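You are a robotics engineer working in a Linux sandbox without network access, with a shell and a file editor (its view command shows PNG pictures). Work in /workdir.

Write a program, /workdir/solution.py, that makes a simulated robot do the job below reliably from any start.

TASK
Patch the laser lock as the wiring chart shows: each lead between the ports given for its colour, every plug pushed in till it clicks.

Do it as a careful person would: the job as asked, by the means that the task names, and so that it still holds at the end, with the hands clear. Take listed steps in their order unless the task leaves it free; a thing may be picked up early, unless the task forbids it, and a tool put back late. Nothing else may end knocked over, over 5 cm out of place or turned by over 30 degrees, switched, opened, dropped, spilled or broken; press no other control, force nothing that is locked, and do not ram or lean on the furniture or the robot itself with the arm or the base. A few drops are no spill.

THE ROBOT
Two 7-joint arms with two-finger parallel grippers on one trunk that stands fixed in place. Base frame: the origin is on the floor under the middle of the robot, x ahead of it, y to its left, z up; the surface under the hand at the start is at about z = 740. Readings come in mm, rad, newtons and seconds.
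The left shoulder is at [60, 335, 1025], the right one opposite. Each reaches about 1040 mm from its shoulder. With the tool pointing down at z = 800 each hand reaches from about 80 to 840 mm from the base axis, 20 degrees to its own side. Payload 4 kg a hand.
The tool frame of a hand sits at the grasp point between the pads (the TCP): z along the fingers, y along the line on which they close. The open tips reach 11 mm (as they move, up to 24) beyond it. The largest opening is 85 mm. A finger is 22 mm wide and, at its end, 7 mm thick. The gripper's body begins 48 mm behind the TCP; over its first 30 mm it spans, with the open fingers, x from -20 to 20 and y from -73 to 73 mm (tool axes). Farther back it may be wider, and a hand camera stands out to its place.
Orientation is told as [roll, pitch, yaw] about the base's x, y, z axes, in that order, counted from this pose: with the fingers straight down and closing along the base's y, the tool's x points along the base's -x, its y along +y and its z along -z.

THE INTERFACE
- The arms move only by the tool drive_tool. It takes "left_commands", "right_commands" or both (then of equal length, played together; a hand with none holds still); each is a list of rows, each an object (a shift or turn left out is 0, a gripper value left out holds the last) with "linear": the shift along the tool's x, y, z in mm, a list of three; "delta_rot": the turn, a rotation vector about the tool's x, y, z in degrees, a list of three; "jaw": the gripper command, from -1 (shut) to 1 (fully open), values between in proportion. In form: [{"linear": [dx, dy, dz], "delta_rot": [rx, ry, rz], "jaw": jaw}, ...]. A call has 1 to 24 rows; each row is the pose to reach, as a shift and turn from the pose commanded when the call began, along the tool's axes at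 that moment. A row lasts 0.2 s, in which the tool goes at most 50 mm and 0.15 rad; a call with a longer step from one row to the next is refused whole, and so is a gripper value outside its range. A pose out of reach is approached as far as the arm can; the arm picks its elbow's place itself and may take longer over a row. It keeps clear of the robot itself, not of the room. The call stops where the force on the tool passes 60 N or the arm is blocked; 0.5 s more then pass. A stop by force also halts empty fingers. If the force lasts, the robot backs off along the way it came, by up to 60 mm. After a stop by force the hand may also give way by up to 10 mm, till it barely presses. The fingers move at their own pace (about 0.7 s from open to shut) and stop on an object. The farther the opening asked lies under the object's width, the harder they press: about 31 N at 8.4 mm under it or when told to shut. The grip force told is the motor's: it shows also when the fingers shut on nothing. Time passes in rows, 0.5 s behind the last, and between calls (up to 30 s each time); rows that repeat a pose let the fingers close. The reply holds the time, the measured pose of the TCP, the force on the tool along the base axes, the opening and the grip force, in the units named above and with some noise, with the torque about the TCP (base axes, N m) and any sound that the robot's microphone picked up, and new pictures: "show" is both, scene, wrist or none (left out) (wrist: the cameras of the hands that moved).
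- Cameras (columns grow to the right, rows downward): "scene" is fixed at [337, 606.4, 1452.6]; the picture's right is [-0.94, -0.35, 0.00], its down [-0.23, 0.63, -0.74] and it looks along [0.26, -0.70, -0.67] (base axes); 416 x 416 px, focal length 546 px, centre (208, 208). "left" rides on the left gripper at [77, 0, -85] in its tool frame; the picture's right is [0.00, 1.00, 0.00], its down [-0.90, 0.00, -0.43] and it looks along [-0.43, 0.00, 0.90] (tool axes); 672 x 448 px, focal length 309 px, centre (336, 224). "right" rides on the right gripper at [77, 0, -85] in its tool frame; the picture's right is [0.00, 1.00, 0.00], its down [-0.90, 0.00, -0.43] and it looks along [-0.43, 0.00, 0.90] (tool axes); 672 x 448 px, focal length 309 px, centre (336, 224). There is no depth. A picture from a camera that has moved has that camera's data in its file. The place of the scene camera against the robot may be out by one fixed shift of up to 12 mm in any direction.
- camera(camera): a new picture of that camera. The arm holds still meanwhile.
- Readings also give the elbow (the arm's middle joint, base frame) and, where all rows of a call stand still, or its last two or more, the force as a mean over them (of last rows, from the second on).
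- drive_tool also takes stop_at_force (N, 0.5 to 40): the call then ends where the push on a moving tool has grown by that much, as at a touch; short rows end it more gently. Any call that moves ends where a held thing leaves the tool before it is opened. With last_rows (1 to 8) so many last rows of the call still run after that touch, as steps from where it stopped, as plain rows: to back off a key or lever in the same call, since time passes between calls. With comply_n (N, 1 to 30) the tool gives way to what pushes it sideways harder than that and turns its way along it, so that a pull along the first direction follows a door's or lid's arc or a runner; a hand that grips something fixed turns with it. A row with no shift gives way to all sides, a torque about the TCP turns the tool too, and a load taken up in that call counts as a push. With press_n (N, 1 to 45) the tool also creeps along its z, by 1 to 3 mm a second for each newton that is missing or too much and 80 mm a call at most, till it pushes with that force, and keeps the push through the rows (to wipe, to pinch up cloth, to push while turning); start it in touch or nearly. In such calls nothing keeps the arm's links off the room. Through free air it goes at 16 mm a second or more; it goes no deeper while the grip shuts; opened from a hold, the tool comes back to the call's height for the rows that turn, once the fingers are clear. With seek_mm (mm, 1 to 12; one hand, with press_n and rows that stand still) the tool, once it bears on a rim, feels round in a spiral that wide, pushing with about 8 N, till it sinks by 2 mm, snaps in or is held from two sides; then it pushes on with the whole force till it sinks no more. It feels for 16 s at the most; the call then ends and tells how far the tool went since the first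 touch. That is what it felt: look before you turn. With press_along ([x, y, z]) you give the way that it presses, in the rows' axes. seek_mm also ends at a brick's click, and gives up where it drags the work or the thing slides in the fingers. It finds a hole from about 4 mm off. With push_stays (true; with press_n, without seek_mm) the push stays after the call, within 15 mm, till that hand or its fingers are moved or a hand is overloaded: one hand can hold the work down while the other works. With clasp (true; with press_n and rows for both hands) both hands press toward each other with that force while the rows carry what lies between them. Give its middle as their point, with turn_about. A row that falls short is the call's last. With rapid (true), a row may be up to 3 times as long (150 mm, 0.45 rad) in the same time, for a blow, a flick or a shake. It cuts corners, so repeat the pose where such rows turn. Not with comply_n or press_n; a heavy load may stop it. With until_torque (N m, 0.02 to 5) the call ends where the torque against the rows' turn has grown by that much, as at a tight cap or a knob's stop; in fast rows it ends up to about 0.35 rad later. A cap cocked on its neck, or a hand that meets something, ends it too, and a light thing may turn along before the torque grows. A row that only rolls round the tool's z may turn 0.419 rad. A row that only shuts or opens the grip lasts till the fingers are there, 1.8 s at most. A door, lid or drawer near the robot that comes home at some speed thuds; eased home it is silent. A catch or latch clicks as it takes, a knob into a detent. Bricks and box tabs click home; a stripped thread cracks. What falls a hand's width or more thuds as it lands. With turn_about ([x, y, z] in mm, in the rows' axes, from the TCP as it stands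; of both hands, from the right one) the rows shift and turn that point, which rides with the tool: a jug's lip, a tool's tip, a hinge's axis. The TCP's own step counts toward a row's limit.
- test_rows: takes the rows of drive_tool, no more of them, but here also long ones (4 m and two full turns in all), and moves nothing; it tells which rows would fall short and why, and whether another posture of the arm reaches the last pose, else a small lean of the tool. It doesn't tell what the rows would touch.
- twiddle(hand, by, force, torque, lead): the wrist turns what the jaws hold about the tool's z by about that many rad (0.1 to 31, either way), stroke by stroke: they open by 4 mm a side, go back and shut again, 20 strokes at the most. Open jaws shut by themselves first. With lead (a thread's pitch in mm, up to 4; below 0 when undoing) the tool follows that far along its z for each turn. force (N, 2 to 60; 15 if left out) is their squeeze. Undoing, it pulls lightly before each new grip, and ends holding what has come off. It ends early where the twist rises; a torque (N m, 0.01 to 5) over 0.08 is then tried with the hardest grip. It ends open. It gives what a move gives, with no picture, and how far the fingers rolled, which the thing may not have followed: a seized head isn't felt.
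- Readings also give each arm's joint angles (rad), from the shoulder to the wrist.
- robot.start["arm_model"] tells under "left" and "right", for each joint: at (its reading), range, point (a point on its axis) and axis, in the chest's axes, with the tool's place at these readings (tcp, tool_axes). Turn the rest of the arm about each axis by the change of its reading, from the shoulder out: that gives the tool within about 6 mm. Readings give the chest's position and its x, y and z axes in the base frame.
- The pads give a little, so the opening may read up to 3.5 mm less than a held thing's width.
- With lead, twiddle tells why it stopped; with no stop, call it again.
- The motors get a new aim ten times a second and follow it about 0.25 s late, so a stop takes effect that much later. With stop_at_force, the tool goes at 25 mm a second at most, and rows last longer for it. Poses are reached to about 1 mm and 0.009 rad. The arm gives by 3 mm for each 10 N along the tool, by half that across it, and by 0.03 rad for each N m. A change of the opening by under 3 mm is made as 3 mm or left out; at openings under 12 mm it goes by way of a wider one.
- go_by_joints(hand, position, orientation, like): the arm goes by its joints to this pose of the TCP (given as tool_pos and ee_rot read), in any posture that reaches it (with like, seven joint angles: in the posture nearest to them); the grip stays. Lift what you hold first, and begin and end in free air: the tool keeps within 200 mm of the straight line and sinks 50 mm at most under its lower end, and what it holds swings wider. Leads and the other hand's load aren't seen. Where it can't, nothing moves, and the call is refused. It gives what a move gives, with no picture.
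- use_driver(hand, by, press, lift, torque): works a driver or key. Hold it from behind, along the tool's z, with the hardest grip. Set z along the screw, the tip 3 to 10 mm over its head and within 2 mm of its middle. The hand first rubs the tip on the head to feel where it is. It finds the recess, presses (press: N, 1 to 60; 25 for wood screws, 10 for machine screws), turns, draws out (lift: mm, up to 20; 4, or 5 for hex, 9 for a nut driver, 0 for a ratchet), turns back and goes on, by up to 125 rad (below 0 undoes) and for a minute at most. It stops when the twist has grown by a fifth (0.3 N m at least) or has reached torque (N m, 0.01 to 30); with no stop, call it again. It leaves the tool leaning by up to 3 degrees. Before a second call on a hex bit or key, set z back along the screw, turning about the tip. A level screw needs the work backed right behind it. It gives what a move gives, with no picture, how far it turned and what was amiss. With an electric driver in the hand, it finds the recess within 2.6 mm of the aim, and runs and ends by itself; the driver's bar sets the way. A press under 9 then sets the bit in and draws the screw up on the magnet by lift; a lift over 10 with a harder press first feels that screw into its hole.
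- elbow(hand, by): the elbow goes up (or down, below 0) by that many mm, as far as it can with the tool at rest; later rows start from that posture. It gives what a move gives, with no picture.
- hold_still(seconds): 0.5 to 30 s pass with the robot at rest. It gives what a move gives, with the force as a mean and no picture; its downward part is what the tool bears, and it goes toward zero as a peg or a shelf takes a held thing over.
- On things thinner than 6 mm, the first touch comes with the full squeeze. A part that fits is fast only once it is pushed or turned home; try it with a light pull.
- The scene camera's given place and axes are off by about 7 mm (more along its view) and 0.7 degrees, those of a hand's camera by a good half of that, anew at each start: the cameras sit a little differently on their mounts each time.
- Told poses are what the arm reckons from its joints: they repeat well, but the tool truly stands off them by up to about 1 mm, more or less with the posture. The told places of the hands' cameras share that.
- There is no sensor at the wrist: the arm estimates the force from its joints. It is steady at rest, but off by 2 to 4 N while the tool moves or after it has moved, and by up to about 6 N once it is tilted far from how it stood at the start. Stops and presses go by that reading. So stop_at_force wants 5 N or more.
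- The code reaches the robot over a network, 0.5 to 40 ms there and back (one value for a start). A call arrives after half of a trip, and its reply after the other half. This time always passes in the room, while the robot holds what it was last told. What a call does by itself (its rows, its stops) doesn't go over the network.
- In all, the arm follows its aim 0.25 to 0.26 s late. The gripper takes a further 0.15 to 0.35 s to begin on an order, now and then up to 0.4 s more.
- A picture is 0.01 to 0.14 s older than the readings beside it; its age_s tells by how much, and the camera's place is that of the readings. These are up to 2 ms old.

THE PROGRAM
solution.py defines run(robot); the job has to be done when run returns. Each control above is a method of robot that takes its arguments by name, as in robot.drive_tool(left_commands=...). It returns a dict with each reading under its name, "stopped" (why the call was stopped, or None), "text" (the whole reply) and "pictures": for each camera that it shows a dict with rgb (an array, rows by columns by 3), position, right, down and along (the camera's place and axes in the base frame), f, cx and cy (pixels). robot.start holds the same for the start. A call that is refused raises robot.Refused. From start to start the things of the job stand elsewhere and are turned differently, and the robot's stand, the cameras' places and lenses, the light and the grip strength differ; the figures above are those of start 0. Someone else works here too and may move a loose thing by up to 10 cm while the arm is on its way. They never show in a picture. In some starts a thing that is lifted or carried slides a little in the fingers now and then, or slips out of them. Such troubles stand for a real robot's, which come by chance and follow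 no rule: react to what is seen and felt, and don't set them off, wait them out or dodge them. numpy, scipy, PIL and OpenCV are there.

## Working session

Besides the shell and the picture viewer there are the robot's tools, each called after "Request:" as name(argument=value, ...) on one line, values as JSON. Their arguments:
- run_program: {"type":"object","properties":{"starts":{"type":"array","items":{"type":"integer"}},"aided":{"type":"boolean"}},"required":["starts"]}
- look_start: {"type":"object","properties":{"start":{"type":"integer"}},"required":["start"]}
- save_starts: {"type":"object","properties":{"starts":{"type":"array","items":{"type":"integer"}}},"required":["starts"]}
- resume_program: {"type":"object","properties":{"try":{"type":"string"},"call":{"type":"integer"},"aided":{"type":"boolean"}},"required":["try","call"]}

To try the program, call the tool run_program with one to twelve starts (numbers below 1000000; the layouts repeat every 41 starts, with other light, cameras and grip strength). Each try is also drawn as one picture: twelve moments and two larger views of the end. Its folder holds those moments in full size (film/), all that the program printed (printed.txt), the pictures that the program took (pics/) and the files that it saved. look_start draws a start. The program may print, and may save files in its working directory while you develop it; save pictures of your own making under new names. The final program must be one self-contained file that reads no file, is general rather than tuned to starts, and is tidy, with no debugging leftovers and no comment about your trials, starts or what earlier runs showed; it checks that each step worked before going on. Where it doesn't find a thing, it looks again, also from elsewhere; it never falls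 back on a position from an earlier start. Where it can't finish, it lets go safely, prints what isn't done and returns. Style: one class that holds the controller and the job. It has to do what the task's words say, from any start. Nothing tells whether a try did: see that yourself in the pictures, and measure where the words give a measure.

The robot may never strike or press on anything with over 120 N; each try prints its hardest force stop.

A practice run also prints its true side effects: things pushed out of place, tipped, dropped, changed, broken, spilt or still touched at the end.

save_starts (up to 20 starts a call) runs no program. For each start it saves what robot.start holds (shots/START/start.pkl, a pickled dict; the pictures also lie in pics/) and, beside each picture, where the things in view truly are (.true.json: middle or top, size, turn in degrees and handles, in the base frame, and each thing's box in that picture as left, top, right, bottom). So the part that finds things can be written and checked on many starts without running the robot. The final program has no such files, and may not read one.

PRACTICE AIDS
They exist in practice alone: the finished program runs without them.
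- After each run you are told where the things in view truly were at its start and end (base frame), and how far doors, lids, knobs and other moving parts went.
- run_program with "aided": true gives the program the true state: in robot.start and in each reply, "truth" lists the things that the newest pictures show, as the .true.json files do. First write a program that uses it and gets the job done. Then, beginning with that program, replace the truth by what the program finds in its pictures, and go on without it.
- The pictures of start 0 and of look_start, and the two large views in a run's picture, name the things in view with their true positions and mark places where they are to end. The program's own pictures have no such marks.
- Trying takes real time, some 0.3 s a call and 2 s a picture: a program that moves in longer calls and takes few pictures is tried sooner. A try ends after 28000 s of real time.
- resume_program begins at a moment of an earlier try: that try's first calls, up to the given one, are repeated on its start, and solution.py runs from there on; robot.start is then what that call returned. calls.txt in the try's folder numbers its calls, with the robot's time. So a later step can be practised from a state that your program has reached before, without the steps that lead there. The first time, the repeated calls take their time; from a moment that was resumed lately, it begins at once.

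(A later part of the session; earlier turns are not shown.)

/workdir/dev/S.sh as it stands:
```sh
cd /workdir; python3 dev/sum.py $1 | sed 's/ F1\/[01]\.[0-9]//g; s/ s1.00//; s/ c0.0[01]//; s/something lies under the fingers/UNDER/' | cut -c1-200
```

Request:
run_program(starts=[18,20,21,22,24,25,26,28,29])

```text
start 18: the program ran to its end; ended at 455 s after 279 calls; force stops 0; side effects: none; picture: runs/023_start18/film.png
truly, at the start (base frame, mm): yellow patch lead middle [345.0, 3.0, 743.0]; yellow plug middle [456.0, 29.0, 746.0], turned -94.0 degrees; yellow plug middle [452.0, -37.0, 746.0], turned -94.0 degrees; blue patch lead middle [346.0, 181.0, 743.0]; blue plug middle [460.0, 194.0, 746.0], turned -100.0 degrees; blue plug middle [448.0, 129.0, 746.0], turned -100.0 degrees; green patch lead middle [325.0, -305.0, 743.0]; green plug middle [424.0, -248.0, 746.0], turned -77.0 degrees; green plug middle [439.0, -313.0, 746.0], turned -77.0 degrees; red patch lead middle [343.0, -154.0, 743.0]; red plug middle [456.0, -134.0, 746.0], turned -96.0 degrees; red plug middle [449.0, -199.0, 746.0], turned -96.0 degrees; heat shield middle [540.0, 385.0, 797.0], turned -90.0 degrees; lock chassis middle [618.0, -82.0, 790.0], turned -89.0 degrees; steel nozzle middle [415.0, 360.0, 762.0], turned -90.0 degrees; coil spacer middle [580.0, -437.0, 779.0], turned -90.0 degrees
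truly, at the end (base frame, mm): yellow patch lead middle [430.0, 7.0, 762.0]; yellow plug middle [533.0, 77.0, 782.0], turned -88.0 degrees; yellow plug middle [535.0, -61.0, 782.0], turned -89.0 degrees; blue patch lead middle [428.0, 4.0, 764.0]; blue plug middle [534.0, 31.0, 783.0], turned -88.0 degrees; blue plug middle [535.0, -15.0, 782.0], turned -89.0 degrees; green patch lead middle [431.0, -154.0, 761.0]; green plug middle [537.0, -107.0, 781.0], turned -89.0 degrees; green plug middle [539.0, -199.0, 782.0], turned -89.0 degrees; red patch lead middle [433.0, -207.0, 762.0]; red plug middle [538.0, -153.0, 782.0], turned -88.0 degrees; red plug middle [540.0, -245.0, 782.0], turned -89.0 degrees; heat shield middle [540.0, 385.0, 797.0], turned -90.0 degrees; steel nozzle middle [415.0, 360.0, 762.0], turned -90.0 degrees; nozzle gasket middle [395.0, 440.0, 759.0], turned -90.0 degrees; coil spacer middle [580.0, -437.0, 779.0], turned -90.0 degrees
8 filled; t 455.1 ; notes 0

start 20: the program ran to its end; ended at 462 s after 274 calls; force stops 0; side effects: none; picture: runs/023_start20/film.png
truly, at the start (base frame, mm): yellow patch lead middle [329.0, -42.0, 743.0]; yellow plug middle [419.0, 28.0, 746.0], turned -69.0 degrees; yellow plug middle [443.0, -33.0, 746.0], turned -69.0 degrees; blue patch lead middle [281.0, 152.0, 743.0]; blue plug middle [395.0, 146.0, 746.0], turned -110.0 degrees; blue plug middle [372.0, 84.0, 746.0], turned -110.0 degrees; green patch lead middle [333.0, -360.0, 743.0]; green plug middle [436.0, -312.0, 746.0], turned -82.0 degrees; green plug middle [445.0, -378.0, 746.0], turned -82.0 degrees; red patch lead middle [312.0, -204.0, 743.0]; red plug middle [388.0, -119.0, 746.0], turned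 -59.0 degrees; red plug middle [423.0, -175.0, 746.0], turned -59.0 degrees; coil spacer middle [530.0, -487.0, 779.0], turned -90.0 degrees; coil spacer middle [530.0, -535.0, 779.0], turned -90.0 degrees; lock chassis middle [578.0, -105.0, 790.0], turned -90.0 degrees; trap coil middle [400.0, -529.0, 749.0], turned -86.0 degrees
truly, at the end (base frame, mm): yellow patch lead middle [392.0, -13.0, 762.0]; yellow plug middle [496.0, 56.0, 782.0], turned -90.0 degrees; yellow plug middle [496.0, -81.0, 782.0], turned -91.0 degrees; blue patch lead middle [389.0, -14.0, 765.0]; blue plug middle [496.0, 10.0, 783.0], turned -89.0 degrees; blue plug middle [496.0, -36.0, 782.0], turned -90.0 degrees; green patch lead middle [389.0, -173.0, 763.0]; green plug middle [496.0, -128.0, 782.0], turned -90.0 degrees; green plug middle [496.0, -220.0, 782.0], turned -90.0 degrees; red patch lead middle [389.0, -220.0, 761.0]; red plug middle [496.0, -174.0, 782.0], turned -90.0 degrees; red plug middle [495.0, -266.0, 782.0], turned -90.0 degrees; heat shield middle [490.0, 335.0, 797.0], turned -90.0 degrees; coil spacer middle [530.0, -487.0, 779.0], turned -90.0 degrees; nozzle gasket middle [345.0, 390.0, 759.0], turned -90.0 degrees; steel nozzle middle [365.0, 310.0, 762.0], turned -90.0 degrees
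8 filled; t 461.5 ; notes 0

start 21: the program ran to its end; ended at 432 s after 266 calls; force stops 0; side effects: none; picture: runs/023_start21/film.png
truly, at the start (base frame, mm): yellow patch lead middle [317.0, 92.0, 743.0]; yellow plug middle [430.0, 114.0, 746.0], turned -96.0 degrees; yellow plug middle [423.0, 48.0, 746.0], turned -96.0 degrees; blue patch lead middle [364.0, 254.0, 743.0]; blue plug middle [477.0, 272.0, 746.0], turned -98.0 degrees; blue plug middle [468.0, 207.0, 746.0], turned -98.0 degrees; green patch lead middle [341.0, -154.0, 743.0]; green plug middle [453.0, -132.0, 746.0], turned -96.0 degrees; green plug middle [446.0, -198.0, 746.0], turned -96.0 degrees; red patch lead middle [365.0, -39.0, 743.0]; red plug middle [470.0, 6.0, 746.0], turned -84.0 degrees; red plug middle [478.0, -60.0, 746.0], turned -84.0 degrees; heat shield middle [540.0, 485.0, 797.0], turned -90.0 degrees; steel nozzle middle [415.0, 460.0, 762.0], turned -90.0 degrees; lock chassis middle [623.0, 84.0, 790.0], turned -92.0 degrees; nozzle gasket middle [395.0, 540.0, 759.0], turned -90.0 degrees
truly, at the end (base frame, mm): yellow patch lead middle [440.0, 184.0, 764.0]; yellow plug middle [547.0, 248.0, 782.0], turned -92.0 degrees; yellow plug middle [542.0, 110.0, 782.0], turned -93.0 degrees; blue patch lead middle [438.0, 179.0, 761.0]; blue plug middle [546.0, 202.0, 782.0], turned -93.0 degrees; blue plug middle [544.0, 156.0, 782.0], turned -92.0 degrees; green patch lead middle [432.0, 24.0, 763.0]; green plug middle [540.0, 64.0, 782.0], turned -92.0 degrees; green plug middle [536.0, -28.0, 782.0], turned -93.0 degrees; red patch lead middle [429.0, -29.0, 764.0]; red plug middle [537.0, 18.0, 783.0], turned -92.0 degrees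; red plug middle [534.0, -74.0, 782.0], turned -92.0 degrees; heat shield middle [540.0, 485.0, 797.0], turned -90.0 degrees; steel nozzle middle [415.0, 460.0, 762.0], turned -90.0 degrees; trap coil middle [450.0, -380.0, 749.0], turned -86.0 degrees; coil spacer middle [580.0, -385.0, 779.0], turned -90.0 degrees
8 filled; t 432.1 ; notes 0

start 22: the program ran to its end; ended at 440 s after 279 calls; force stops 0; side effects: none; picture: runs/023_start22/film.png
truly, at the start (base frame, mm): yellow patch lead middle [305.0, -26.0, 743.0]; yellow plug middle [414.0, 7.0, 746.0], turned -90.0 degrees; yellow plug middle [414.0, -59.0, 746.0], turned -90.0 degrees; blue patch lead middle [278.0, 186.0, 743.0]; blue plug middle [388.0, 154.0, 746.0], turned -123.0 degrees; blue plug middle [352.0, 99.0, 746.0], turned -123.0 degrees; green patch lead middle [323.0, -280.0, 743.0]; green plug middle [413.0, -209.0, 746.0], turned -69.0 degrees; green plug middle [437.0, -270.0, 746.0], turned -69.0 degrees; red patch lead middle [292.0, -116.0, 743.0]; red plug middle [405.0, -94.0, 746.0], turned -95.0 degrees; red plug middle [398.0, -159.0, 746.0], turned -95.0 degrees; coil spacer middle [530.0, -437.0, 779.0], turned -90.0 degrees; coil spacer middle [530.0, -485.0, 779.0], turned -90.0 degrees; trap coil middle [400.0, -479.0, 749.0], turned -86.0 degrees; coil spacer middle [530.0, -533.0, 779.0], turned -90.0 degrees
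truly, at the end (base frame, mm): yellow patch lead middle [387.0, 60.0, 764.0]; yellow plug middle [490.0, 130.0, 782.0], turned -88.0 degrees; yellow plug middle [493.0, -8.0, 782.0], turned -90.0 degrees; blue patch lead middle [385.0, 57.0, 761.0]; blue plug middle [491.0, 84.0, 782.0], turned -90.0 degrees; blue plug middle [492.0, 38.0, 781.0], turned -88.0 degrees; green patch lead middle [388.0, -102.0, 762.0]; green plug middle [493.0, -54.0, 782.0], turned -89.0 degrees; green plug middle [495.0, -146.0, 782.0], turned -89.0 degrees; red patch lead middle [388.0, -151.0, 763.0]; red plug middle [494.0, -100.0, 783.0], turned -90.0 degrees; red plug middle [495.0, -192.0, 782.0], turned -89.0 degrees; heat shield middle [490.0, 385.0, 797.0], turned -90.0 degrees; coil spacer middle [530.0, -437.0, 779.0], turned -90.0 degrees; coil spacer middle [530.0, -485.0, 779.0], turned -90.0 degrees; steel nozzle middle [365.0, 360.0, 762.0], turned -90.0 degrees
8 filled; t 439.7 ; notes 0

start 24: the program ran to its end; ended at 430 s after 269 calls; force stops 0; side effects: none; picture: runs/023_start24/film.png
truly, at the start (base frame, mm): yellow patch lead middle [277.0, 35.0, 745.0]; yellow plug middle [377.0, 69.0, 746.0], turned -90.0 degrees; yellow plug middle [395.0, 9.0, 746.0], turned -88.0 degrees; blue patch lead middle [298.0, 124.0, 744.0]; blue plug middle [368.0, 219.0, 746.0], turned -53.0 degrees; blue plug middle [402.0, 163.0, 746.0], turned -53.0 degrees; green patch lead middle [300.0, -198.0, 743.0]; green plug middle [413.0, -219.0, 746.0], turned -118.0 degrees; green plug middle [382.0, -278.0, 746.0], turned -118.0 degrees; red patch lead middle [319.0, -109.0, 743.0]; red plug middle [428.0, -73.0, 746.0], turned -89.0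 degrees; red plug middle [429.0, -139.0, 746.0], turned -89.0 degrees; coil spacer middle [530.0, -387.0, 779.0], turned -90.0 degrees; lock chassis middle [571.0, -18.0, 790.0], turned -89.0 degrees; heat shield middle [490.0, 435.0, 797.0], turned -90.0 degrees; coil spacer middle [530.0, -435.0, 779.0], turned -90.0 degrees
truly, at the end (base frame, mm): yellow patch lead middle [383.0, 71.0, 766.0]; yellow plug middle [486.0, 142.0, 783.0], turned -89.0 degrees; yellow plug middle [489.0, 4.0, 782.0], turned -89.0 degrees; blue patch lead middle [381.0, 74.0, 762.0]; blue plug middle [487.0, 96.0, 782.0], turned -89.0 degrees; blue plug middle [488.0, 50.0, 782.0], turned -89.0 degrees; green patch lead middle [383.0, -89.0, 762.0]; green plug middle [489.0, -42.0, 782.0], turned -89.0 degrees; green plug middle [491.0, -134.0, 782.0], turned -89.0 degrees; red patch lead middle [384.0, -141.0, 762.0]; red plug middle [490.0, -88.0, 782.0], turned -89.0 degrees; red plug middle [491.0, -180.0, 782.0], turned -89.0 degrees; heat shield middle [490.0, 435.0, 797.0], turned -90.0 degrees; coil spacer middle [530.0, -387.0, 779.0], turned -90.0 degrees; coil spacer middle [530.0, -435.0, 779.0], turned -90.0 degrees; coil spacer middle [530.0, -483.0, 779.0], turned -90.0 degrees
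8 filled; t 429.8 ; notes 0

start 25: the program ran to its end; ended at 436 s after 270 calls; force stops 0; side effects: none; picture: runs/023_start25/film.png
truly, at the start (base frame, mm): yellow patch lead middle [420.0, 2.0, 743.0]; yellow plug middle [487.0, 95.0, 746.0], turned -53.0 degrees; yellow plug middle [527.0, 43.0, 746.0], turned -53.0 degrees; blue patch lead middle [334.0, 199.0, 743.0]; blue plug middle [447.0, 214.0, 746.0], turned -99.0 degrees; blue plug middle [436.0, 149.0, 746.0], turned -99.0 degrees; green patch lead middle [389.0, -203.0, 743.0]; green plug middle [501.0, -181.0, 746.0], turned -95.0 degrees; green plug middle [494.0, -247.0, 746.0], turned -96.0 degrees; red patch lead middle [399.0, -125.0, 744.0]; red plug middle [478.0, -45.0, 746.0], turned -59.0 degrees; red plug middle [511.0, -99.0, 746.0], turned -67.0 degrees; coil spacer middle [630.0, -387.0, 779.0], turned -90.0 degrees; heat shield middle [590.0, 435.0, 797.0], turned -90.0 degrees; steel nozzle middle [465.0, 410.0, 762.0], turned -90.0 degrees; trap coil middle [500.0, -429.0, 749.0], turned -86.0 degrees
truly, at the end (base frame, mm): yellow patch lead middle [491.0, 86.0, 761.0]; yellow plug middle [595.0, 156.0, 782.0], turned -89.0 degrees; yellow plug middle [595.0, 18.0, 782.0], turned -90.0 degrees; blue patch lead middle [488.0, 86.0, 763.0]; blue plug middle [595.0, 110.0, 782.0], turned -90.0 degrees; blue plug middle [595.0, 64.0, 782.0], turned -89.0 degrees; green patch lead middle [489.0, -73.0, 765.0]; green plug middle [596.0, -28.0, 782.0], turned -90.0 degrees; green plug middle [595.0, -120.0, 783.0], turned -90.0 degrees; red patch lead middle [489.0, -118.0, 762.0]; red plug middle [595.0, -74.0, 782.0], turned -90.0 degrees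; red plug middle [596.0, -166.0, 782.0], turned -90.0 degrees; steel nozzle middle [465.0, 410.0, 762.0], turned -90.0 degrees; heat shield middle [590.0, 435.0, 797.0], turned -90.0 degrees; trap coil middle [500.0, -429.0, 749.0], turned -86.0 degrees; gasket peg middle [445.0, 490.0, 751.0], turned -90.0 degrees
8 filled; t 435.9 ; notes 0

start 26: the program ran to its end; ended at 462 s after 286 calls; force stops 0; side effects: none; picture: runs/023_start26/film.png
truly, at the start (base frame, mm): yellow patch lead middle [412.0, 53.0, 744.0]; yellow plug middle [495.0, 126.0, 746.0], turned -74.0 degrees; yellow plug middle [533.0, 60.0, 746.0], turned -69.0 degrees; blue patch lead middle [415.0, 197.0, 743.0]; blue plug middle [515.0, 252.0, 746.0], turned -78.0 degrees; blue plug middle [529.0, 187.0, 746.0], turned -78.0 degrees; green patch lead middle [402.0, -179.0, 743.0]; green plug middle [515.0, -199.0, 746.0], turned -117.0 degrees; green plug middle [485.0, -258.0, 746.0], turned -117.0 degrees; red patch lead middle [414.0, 26.0, 745.0]; red plug middle [529.0, 1.0, 747.0], turned -115.0 degrees; red plug middle [493.0, -52.0, 746.0], turned -121.0 degrees; steel nozzle middle [465.0, 410.0, 762.0], turned -90.0 degrees; heat shield middle [590.0, 435.0, 797.0], turned -90.0 degrees; nozzle gasket middle [445.0, 490.0, 759.0], turned -90.0 degrees; gasket peg middle [445.0, 490.0, 751.0], turned -90.0 degrees
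truly, at the end (base frame, mm): yellow patch lead middle [508.0, 53.0, 766.0]; yellow plug middle [595.0, 162.0, 782.0], turned -86.0 degrees; yellow plug middle [598.0, 25.0, 781.0], turned -87.0 degrees; blue patch lead middle [498.0, 77.0, 766.0]; blue plug middle [596.0, 117.0, 781.0], turned -87.0 degrees; blue plug middle [597.0, 72.0, 782.0], turned -91.0 degrees; green patch lead middle [493.0, -67.0, 764.0]; green plug middle [598.0, -21.0, 782.0], turned -89.0 degrees; green plug middle [600.0, -113.0, 783.0], turned -89.0 degrees; red patch lead middle [501.0, -83.0, 762.0]; red plug middle [598.0, -66.0, 782.0], turned -90.0 degrees; red plug middle [601.0, -158.0, 782.0], turned -90.0 degrees; steel nozzle middle [465.0, 410.0, 762.0], turned -90.0 degrees; heat shield middle [590.0, 435.0, 797.0], turned -90.0 degrees; trap coil middle [500.0, -430.0, 749.0], turned -86.0 degrees; gasket peg middle [445.0, 490.0, 751.0], turned -90.0 degrees
8 filled; t 461.9 ; notes 0

start 28: the program ran to its end; ended at 426 s after 269 calls; force stops 0; side effects: none; picture: runs/023_start28/film.png
truly, at the start (base frame, mm): yellow patch lead middle [315.0, 121.0, 743.0]; yellow plug middle [432.0, 138.0, 746.0], turned -104.0 degrees; yellow plug middle [416.0, 74.0, 746.0], turned -104.0 degrees; blue patch lead middle [271.0, 230.0, 743.0]; blue plug middle [385.0, 225.0, 746.0], turned -109.0 degrees; blue plug middle [364.0, 163.0, 746.0], turned -109.0 degrees; green patch lead middle [292.0, -236.0, 743.0]; green plug middle [394.0, -184.0, 746.0], turned -80.0 degrees; green plug middle [406.0, -249.0, 746.0], turned -80.0 degrees; red patch lead middle [299.0, -106.0, 743.0]; red plug middle [380.0, -25.0, 746.0], turned -62.0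 degrees; red plug middle [411.0, -84.0, 746.0], turned -62.0 degrees; heat shield middle [490.0, 435.0, 797.0], turned -90.0 degrees; lock chassis middle [565.0, 25.0, 790.0], turned -90.0 degrees; steel nozzle middle [365.0, 410.0, 762.0], turned -90.0 degrees; coil spacer middle [530.0, -387.0, 779.0], turned -90.0 degrees
truly, at the end (base frame, mm): yellow patch lead middle [379.0, 110.0, 762.0]; yellow plug middle [483.0, 186.0, 782.0], turned -90.0 degrees; yellow plug middle [482.0, 48.0, 782.0], turned -91.0 degrees; blue patch lead middle [376.0, 116.0, 763.0]; blue plug middle [483.0, 140.0, 782.0], turned -91.0 degrees; blue plug middle [483.0, 94.0, 782.0], turned -90.0 degrees; green patch lead middle [376.0, -43.0, 763.0]; green plug middle [483.0, 2.0, 782.0], turned -90.0 degrees; green plug middle [482.0, -90.0, 782.0], turned -90.0 degrees; red patch lead middle [376.0, -96.0, 763.0]; red plug middle [482.0, -44.0, 783.0], turned -90.0 degrees; red plug middle [483.0, -136.0, 782.0], turned -90.0 degrees; heat shield middle [490.0, 435.0, 797.0], turned -90.0 degrees; coil spacer middle [530.0, -387.0, 779.0], turned -90.0 degrees; coil spacer middle [530.0, -435.0, 779.0], turned -90.0 degrees; coil spacer middle [530.0, -483.0, 779.0], turned -90.0 degrees
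8 filled; t 425.6 ; notes 0

start 29: the program ran to its end; ended at 528 s after 318 calls; force stops 0; side effects: none; picture: runs/023_start29/film.png
truly, at the start (base frame, mm): yellow patch lead middle [279.0, 92.0, 743.0]; yellow plug middle [389.0, 123.0, 746.0], turned -91.0 degrees; yellow plug middle [388.0, 57.0, 746.0], turned -91.0 degrees; blue patch lead middle [311.0, 187.0, 743.0]; blue plug middle [419.0, 225.0, 746.0], turned -87.0 degrees; blue plug middle [422.0, 159.0, 746.0], turned -87.0 degrees; green patch lead middle [245.0, -235.0, 743.0]; green plug middle [335.0, -165.0, 746.0], turned -69.0 degrees; green plug middle [359.0, -227.0, 746.0], turned -69.0 degrees; red patch lead middle [278.0, -28.0, 743.0]; red plug middle [393.0, -26.0, 746.0], turned -106.0 degrees; red plug middle [375.0, -89.0, 746.0], turned -106.0 degrees; lock chassis middle [570.0, 1.0, 790.0], turned -88.0 degrees; wiring chart middle [781.0, -16.0, 898.0], turned -90.0 degrees; heat shield middle [490.0, 435.0, 797.0], turned -90.0 degrees; steel nozzle middle [365.0, 410.0, 762.0], turned -90.0 degrees
truly, at the end (base frame, mm): yellow patch lead middle [381.0, 87.0, 761.0]; yellow plug middle [483.0, 159.0, 782.0], turned -88.0 degrees; yellow plug middle [487.0, 22.0, 782.0], turned -89.0 degrees; blue patch lead middle [378.0, 86.0, 763.0]; blue plug middle [485.0, 114.0, 782.0], turned -89.0 degrees; blue plug middle [486.0, 68.0, 782.0], turned -88.0 degrees; green patch lead middle [384.0, -84.0, 762.0]; green plug middle [489.0, -24.0, 783.0], turned -88.0 degrees; green plug middle [490.0, -117.0, 782.0], turned -87.0 degrees; red patch lead middle [387.0, -102.0, 765.0]; red plug middle [490.0, -70.0, 782.0], turned -88.0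 degrees; red plug middle [492.0, -162.0, 781.0], turned -89.0 degrees; heat shield middle [490.0, 435.0, 797.0], turned -90.0 degrees; coil spacer middle [530.0, -387.0, 779.0], turned -90.0 degrees; coil spacer middle [530.0, -435.0, 779.0], turned -90.0 degrees; coil spacer middle [530.0, -483.0, 779.0], turned -90.0 degrees
8 filled; t 528.3 ; notes 2
```

```bash
cd /workdir; cat > dev/B.sh <<'E'
# brief digest: only the lines with something unusual
cd /workdir; bash dev/S.sh $1 | grep -E "^==|!|STOP|TUG|SHORT|RIM|FOLLOW|F1/|FNONE|F[2-5]/|EXC|THUD|F(2[6-9]|[3-9][0-9]) |WIRING [^o]|G[0-9]:(None|[3-9]|-[2-9])" | sed -E 's/ G[0-9]:-?[0-2]\.[0-9]//g'
E
bash dev/B.sh 023
```

```text
== 023_start18
== 023_start20
 #89 g[434, -312] y8 ->5r H(-6,22,-9) H(-7,23,-7) F26 adv11 ok
 #179 y[417, 29] y22 ->1r H(-6,22,-12) H(-7,24,-8) F26 adv10 ok
== 023_start21
 #90 y[426, 114] y-5 ->1l STOP#97 H(-6,22,-12) H(-8,23,-11) F19 adv9 ok
== 023_start22
 #29 b[348, 100] y-33 ->3l H(-7,23,-9) H(-8,24,-6) F30 adv11 ok
== 023_start24
 #206 b[366, 216] y47 ->2l H(-7,22,-11) H(-9,24,-8) F29 adv12 ok
== 023_start25
== 023_start26
 #148 r[541, -5] y-36 ->6r H(-6,21,-18) H(-6,21,-14) F27 adv12 SHORT
 #186 b[529, 185] y59 ->3l H(-7,22,-10) H(-8,24,-6) F26 adv11 ok
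 #249 g[485, -255] y-59 ->7r H(-8,22,-6) H(-8,23,-1) F27 adv13 ok
== 023_start28
 #58 b[364, 166] y-19 ->3l H(-6,23,-8) H(-7,24,-6) F30 adv12 ok
== 023_start29
 #236 g[331, -135] y62 s0.80 c0.27 ->5r STOP#245 STOP#247 !#247 the plug could not be carried on.
 #255 g[329, -148] y72 s0.76 c0.31 ->5l STOP#265 !#265 UNDER at the green plug.
 #271 g[329, -150] y76 s0.77 c0.29 ->5l TUG STOP#276
```

```bash
cd /workdir; awk '/CHOOSE.*#148$/,/CHOOSE.*#186$/' runs/023_start26/log.txt | awk '/PUSH$/,0' | sed 's/ q\[[^]]*\]//' | cut -c3-150 | head -24; awk '/CHOOSE.*#29$/,/PUSHED/' runs/023_start22/log.txt | awk '/PUSH$/,0' | sed 's/ q\[[^]]*\]//' | cut -c3-150; for r in 023 019; do for s in runs/${r}_*; do echo -n "$s "; python3 dev/sum.py ${s#runs/} | grep -oE "F[0-9]+ adv[0-9]+ ok" | sed 's/ ok//; s/ adv/\//; s/F//' | tr '\n' ' '; grep -oE "left_finger|grip [0-9.]+" $s/log.txt | head -1; echo; done; done
```

```text
PUSH
    #166 drive r t270.5 p[579.0, -68.5, 803.0] r[  0.  -13.7   1.1] F[-0.   0.6 -0.7] w12.8 head pan, tilt: [0.01, 0.969]
    #167 drive r t271.8 p[582.3, -68.2, 802.9] r[  0.  -13.7   1.1] F[-0.3  0.9 -0.4] w12.8 head pan, tilt: [0.01, 0.969]
    #168 drive r t273.1 p[584.8, -67.9, 801.5] r[  0.  -13.4   1.1] F[-1.1 -0.2 -3.4] w12.8 head pan, tilt: [0.01, 0.969]
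    #169 drive r t274.4 p[586.0, -67.9, 801.4] r[ -0.1 -13.3   1.1] F[-4.3 -0.8 -2.3] w12.8 head pan, tilt: [0.01, 0.969]
    #170 drive r t275.7 p[586.3, -67.8, 801.4] r[ -0.1 -13.1   1.1] F[-9.3 -2.5 -1. ] w12.8 head pan, tilt: [0.01, 0.969]
    #171 drive r t277.0 p[586.7, -67.8, 801.6] r[ -0.3 -12.8   1.1] F[-14.8  -3.9   1.1] w12.8 head pan, tilt: [0.01, 0.969]
    #172 drive r t278.3 p[587.1, -67.7, 801.7] r[ -0.4 -12.6   1.2] F[-18.6  -5.5   1.9] w12.8 head pan, tilt: [0.01, 0.969]
    #173 drive r t279.6 p[588.4, -67.9, 801.4] r[ -0.3 -12.5   1.4] F[-21.9  -4.8   1.5] w12.8 head pan, tilt: [0.01, 0.969]
    #174 drive r t280.9 p[588.5, -67.9, 801.5] r[ -0.4 -12.2   1.4] F[-27.2  -6.3   3.4] w12.8 head pan, tilt: [0.01, 0.969]
    #175 drive r t282.2 p[591.5, -67.9, 800.6] r[ -0.4 -12.1   1.5] F[-26.7  -4.5  -0.1] w12.8 head pan, tilt: [0.01, 0.969]
    #176 drive r t283.7 p[591.3, -68.0, 800.0] r[  0.  -13.5   1. ] F[-2.7 -0.9 -3.6] w12.8 head pan, tilt: [0.01, 0.969]
PUSHED short
    #177 drive r t286.0 p[591.3, -67.9, 800.0] r[  0.  -13.5   0.9] F[-0.2 -0.9 -1.3] w22.9 head pan, tilt: [0.01, 0.969]
    #178 drive r t287.5 p[592.0, -67.9, 890.8] r[  0.1 -14.    1. ] F[ 0.9 -0.2 -1.7] w22.9 head pan, tilt: [0.01, 0.969]
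    #179 drive r t289.8 p[400.6, -0.4, 980.5] r[  0.2 -34.8   0.1] F[-0.7 -0.1 -0.8] w85.1 head pan, tilt: [0.01, 0.969]
    #180 LOOK find_panel
F1/0.9
    #181 drive r t291.9 p[588.4, -68.5, 890.1] r[-0.1  0.   0.2] F[ 1.2 -0.2 -1.1] w85.1 head pan, tilt: [0.01, 0.969]
    #182 LOOK inspect
G6:0.4
    #183 drive r t294.3 p[400.3, -0.3, 981.0] r[  0.2 -34.9  -0.2] F[ 0.2 -0.4 -0.8] w85.1 head pan, tilt: [0.01, 0.969]
    #184 LOOK find_panel
F1/1.0
PUSH
    #45 drive l t82.3 p[469.9, 37.1, 805.6] r[-0.2 -6.5  0.6] F[-3.   0.7 -0.1] w12.9
    #46 drive l t83.7 p[472.2, 37.2, 805.2] r[-0.2 -6.4  0.6] F[-2.2  0.2  0.2] w12.9
    #47 drive l t85.0 p[473.2, 37.1, 805.2] r[-0.1 -6.2  0.5] F[-7.   0.3  1.6] w12.9
    #48 drive l t86.3 p[474.1, 37.3, 805.4] r[-0.1 -6.   0.4] F[-10.4   0.1   1.8] w12.9
    #49 drive l t87.6 p[474.6, 37.1, 805.2] r[ 0.1 -5.7  0.5] F[-16.2   2.2   3.4] w12.9
    #50 drive l t88.9 p[474.8, 37.2, 805.4] r[ 0.1 -5.3  0.3] F[-20.1   2.6   2.2] w12.9
    #51 drive l t90.2 p[475.6, 37.2, 805.2] r[ 0.2 -5.1  0.2] F[-22.2   3.4   2.6] w12.9
    #52 drive l t91.5 p[476.3, 37.5, 805.2] r[ 0.1 -4.8  0.1] F[-26.3   2.9   3.6] w12.9
    #53 drive l t92.8 p[477.2, 37.5, 804.6] r[ 0.1 -4.5  0. ] F[-29.7   3.2   2.4] w12.9
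    #54 drive l t94.1 p[481.5, 37.6, 803.2] r[ 0.  -4.7  0. ] F[-28.6   1.1  -0.9] w12.9 heard: snap
    #55 drive l t95.8 p[480.9, 37.6, 802.8] r[-0.2 -6.3  0.6] F[-4.1 -2.2 -0.7] w12.9
PUSHED click
runs/023_start18 23/12 18/9 23/10 20/12 25/11 16/9 18/11 23/10 
runs/023_start20 18/9 25/9 26/11 16/10 24/10 26/10 22/9 20/11 
runs/023_start21 21/11 23/11 19/9 11/8 12/8 18/9 16/9 16/8 
runs/023_start22 30/11 25/12 23/11 24/9 24/11 18/10 22/10 25/10 
runs/023_start24 19/9 14/8 19/9 19/10 16/8 20/10 29/12 14/8 
runs/023_start25 25/11 23/10 14/9 21/10 14/9 21/9 25/10 21/9 
runs/023_start26 20/10 14/9 24/11 21/12 26/11 17/9 27/13 
runs/023_start28 19/8 30/12 19/8 16/9 20/11 20/9 15/12 12/9 
runs/023_start29 16/8 17/10 19/9 24/11 15/10 19/9 16/9 22/10 
runs/019_start10 18/5 25/9 13/7 22/8 20/9 13/8 15/8 15/8 
runs/019_start11 13/6 14/9 17/9 11/8 19/9 19/9 19/9 20/9 
runs/019_start13 8/4 23/9 15/8 15/9 14/8 14/8 10/8 17/8 
runs/019_start15 14/4 14/8 19/9 13/9 20/10 23/9 
runs/019_start17 14/5 10/8 19/9 11/8 19/9 21/8 
runs/019_start9 20/8 18/9 14/9 14/9 20/9 17/9 16/9 34/15 
```

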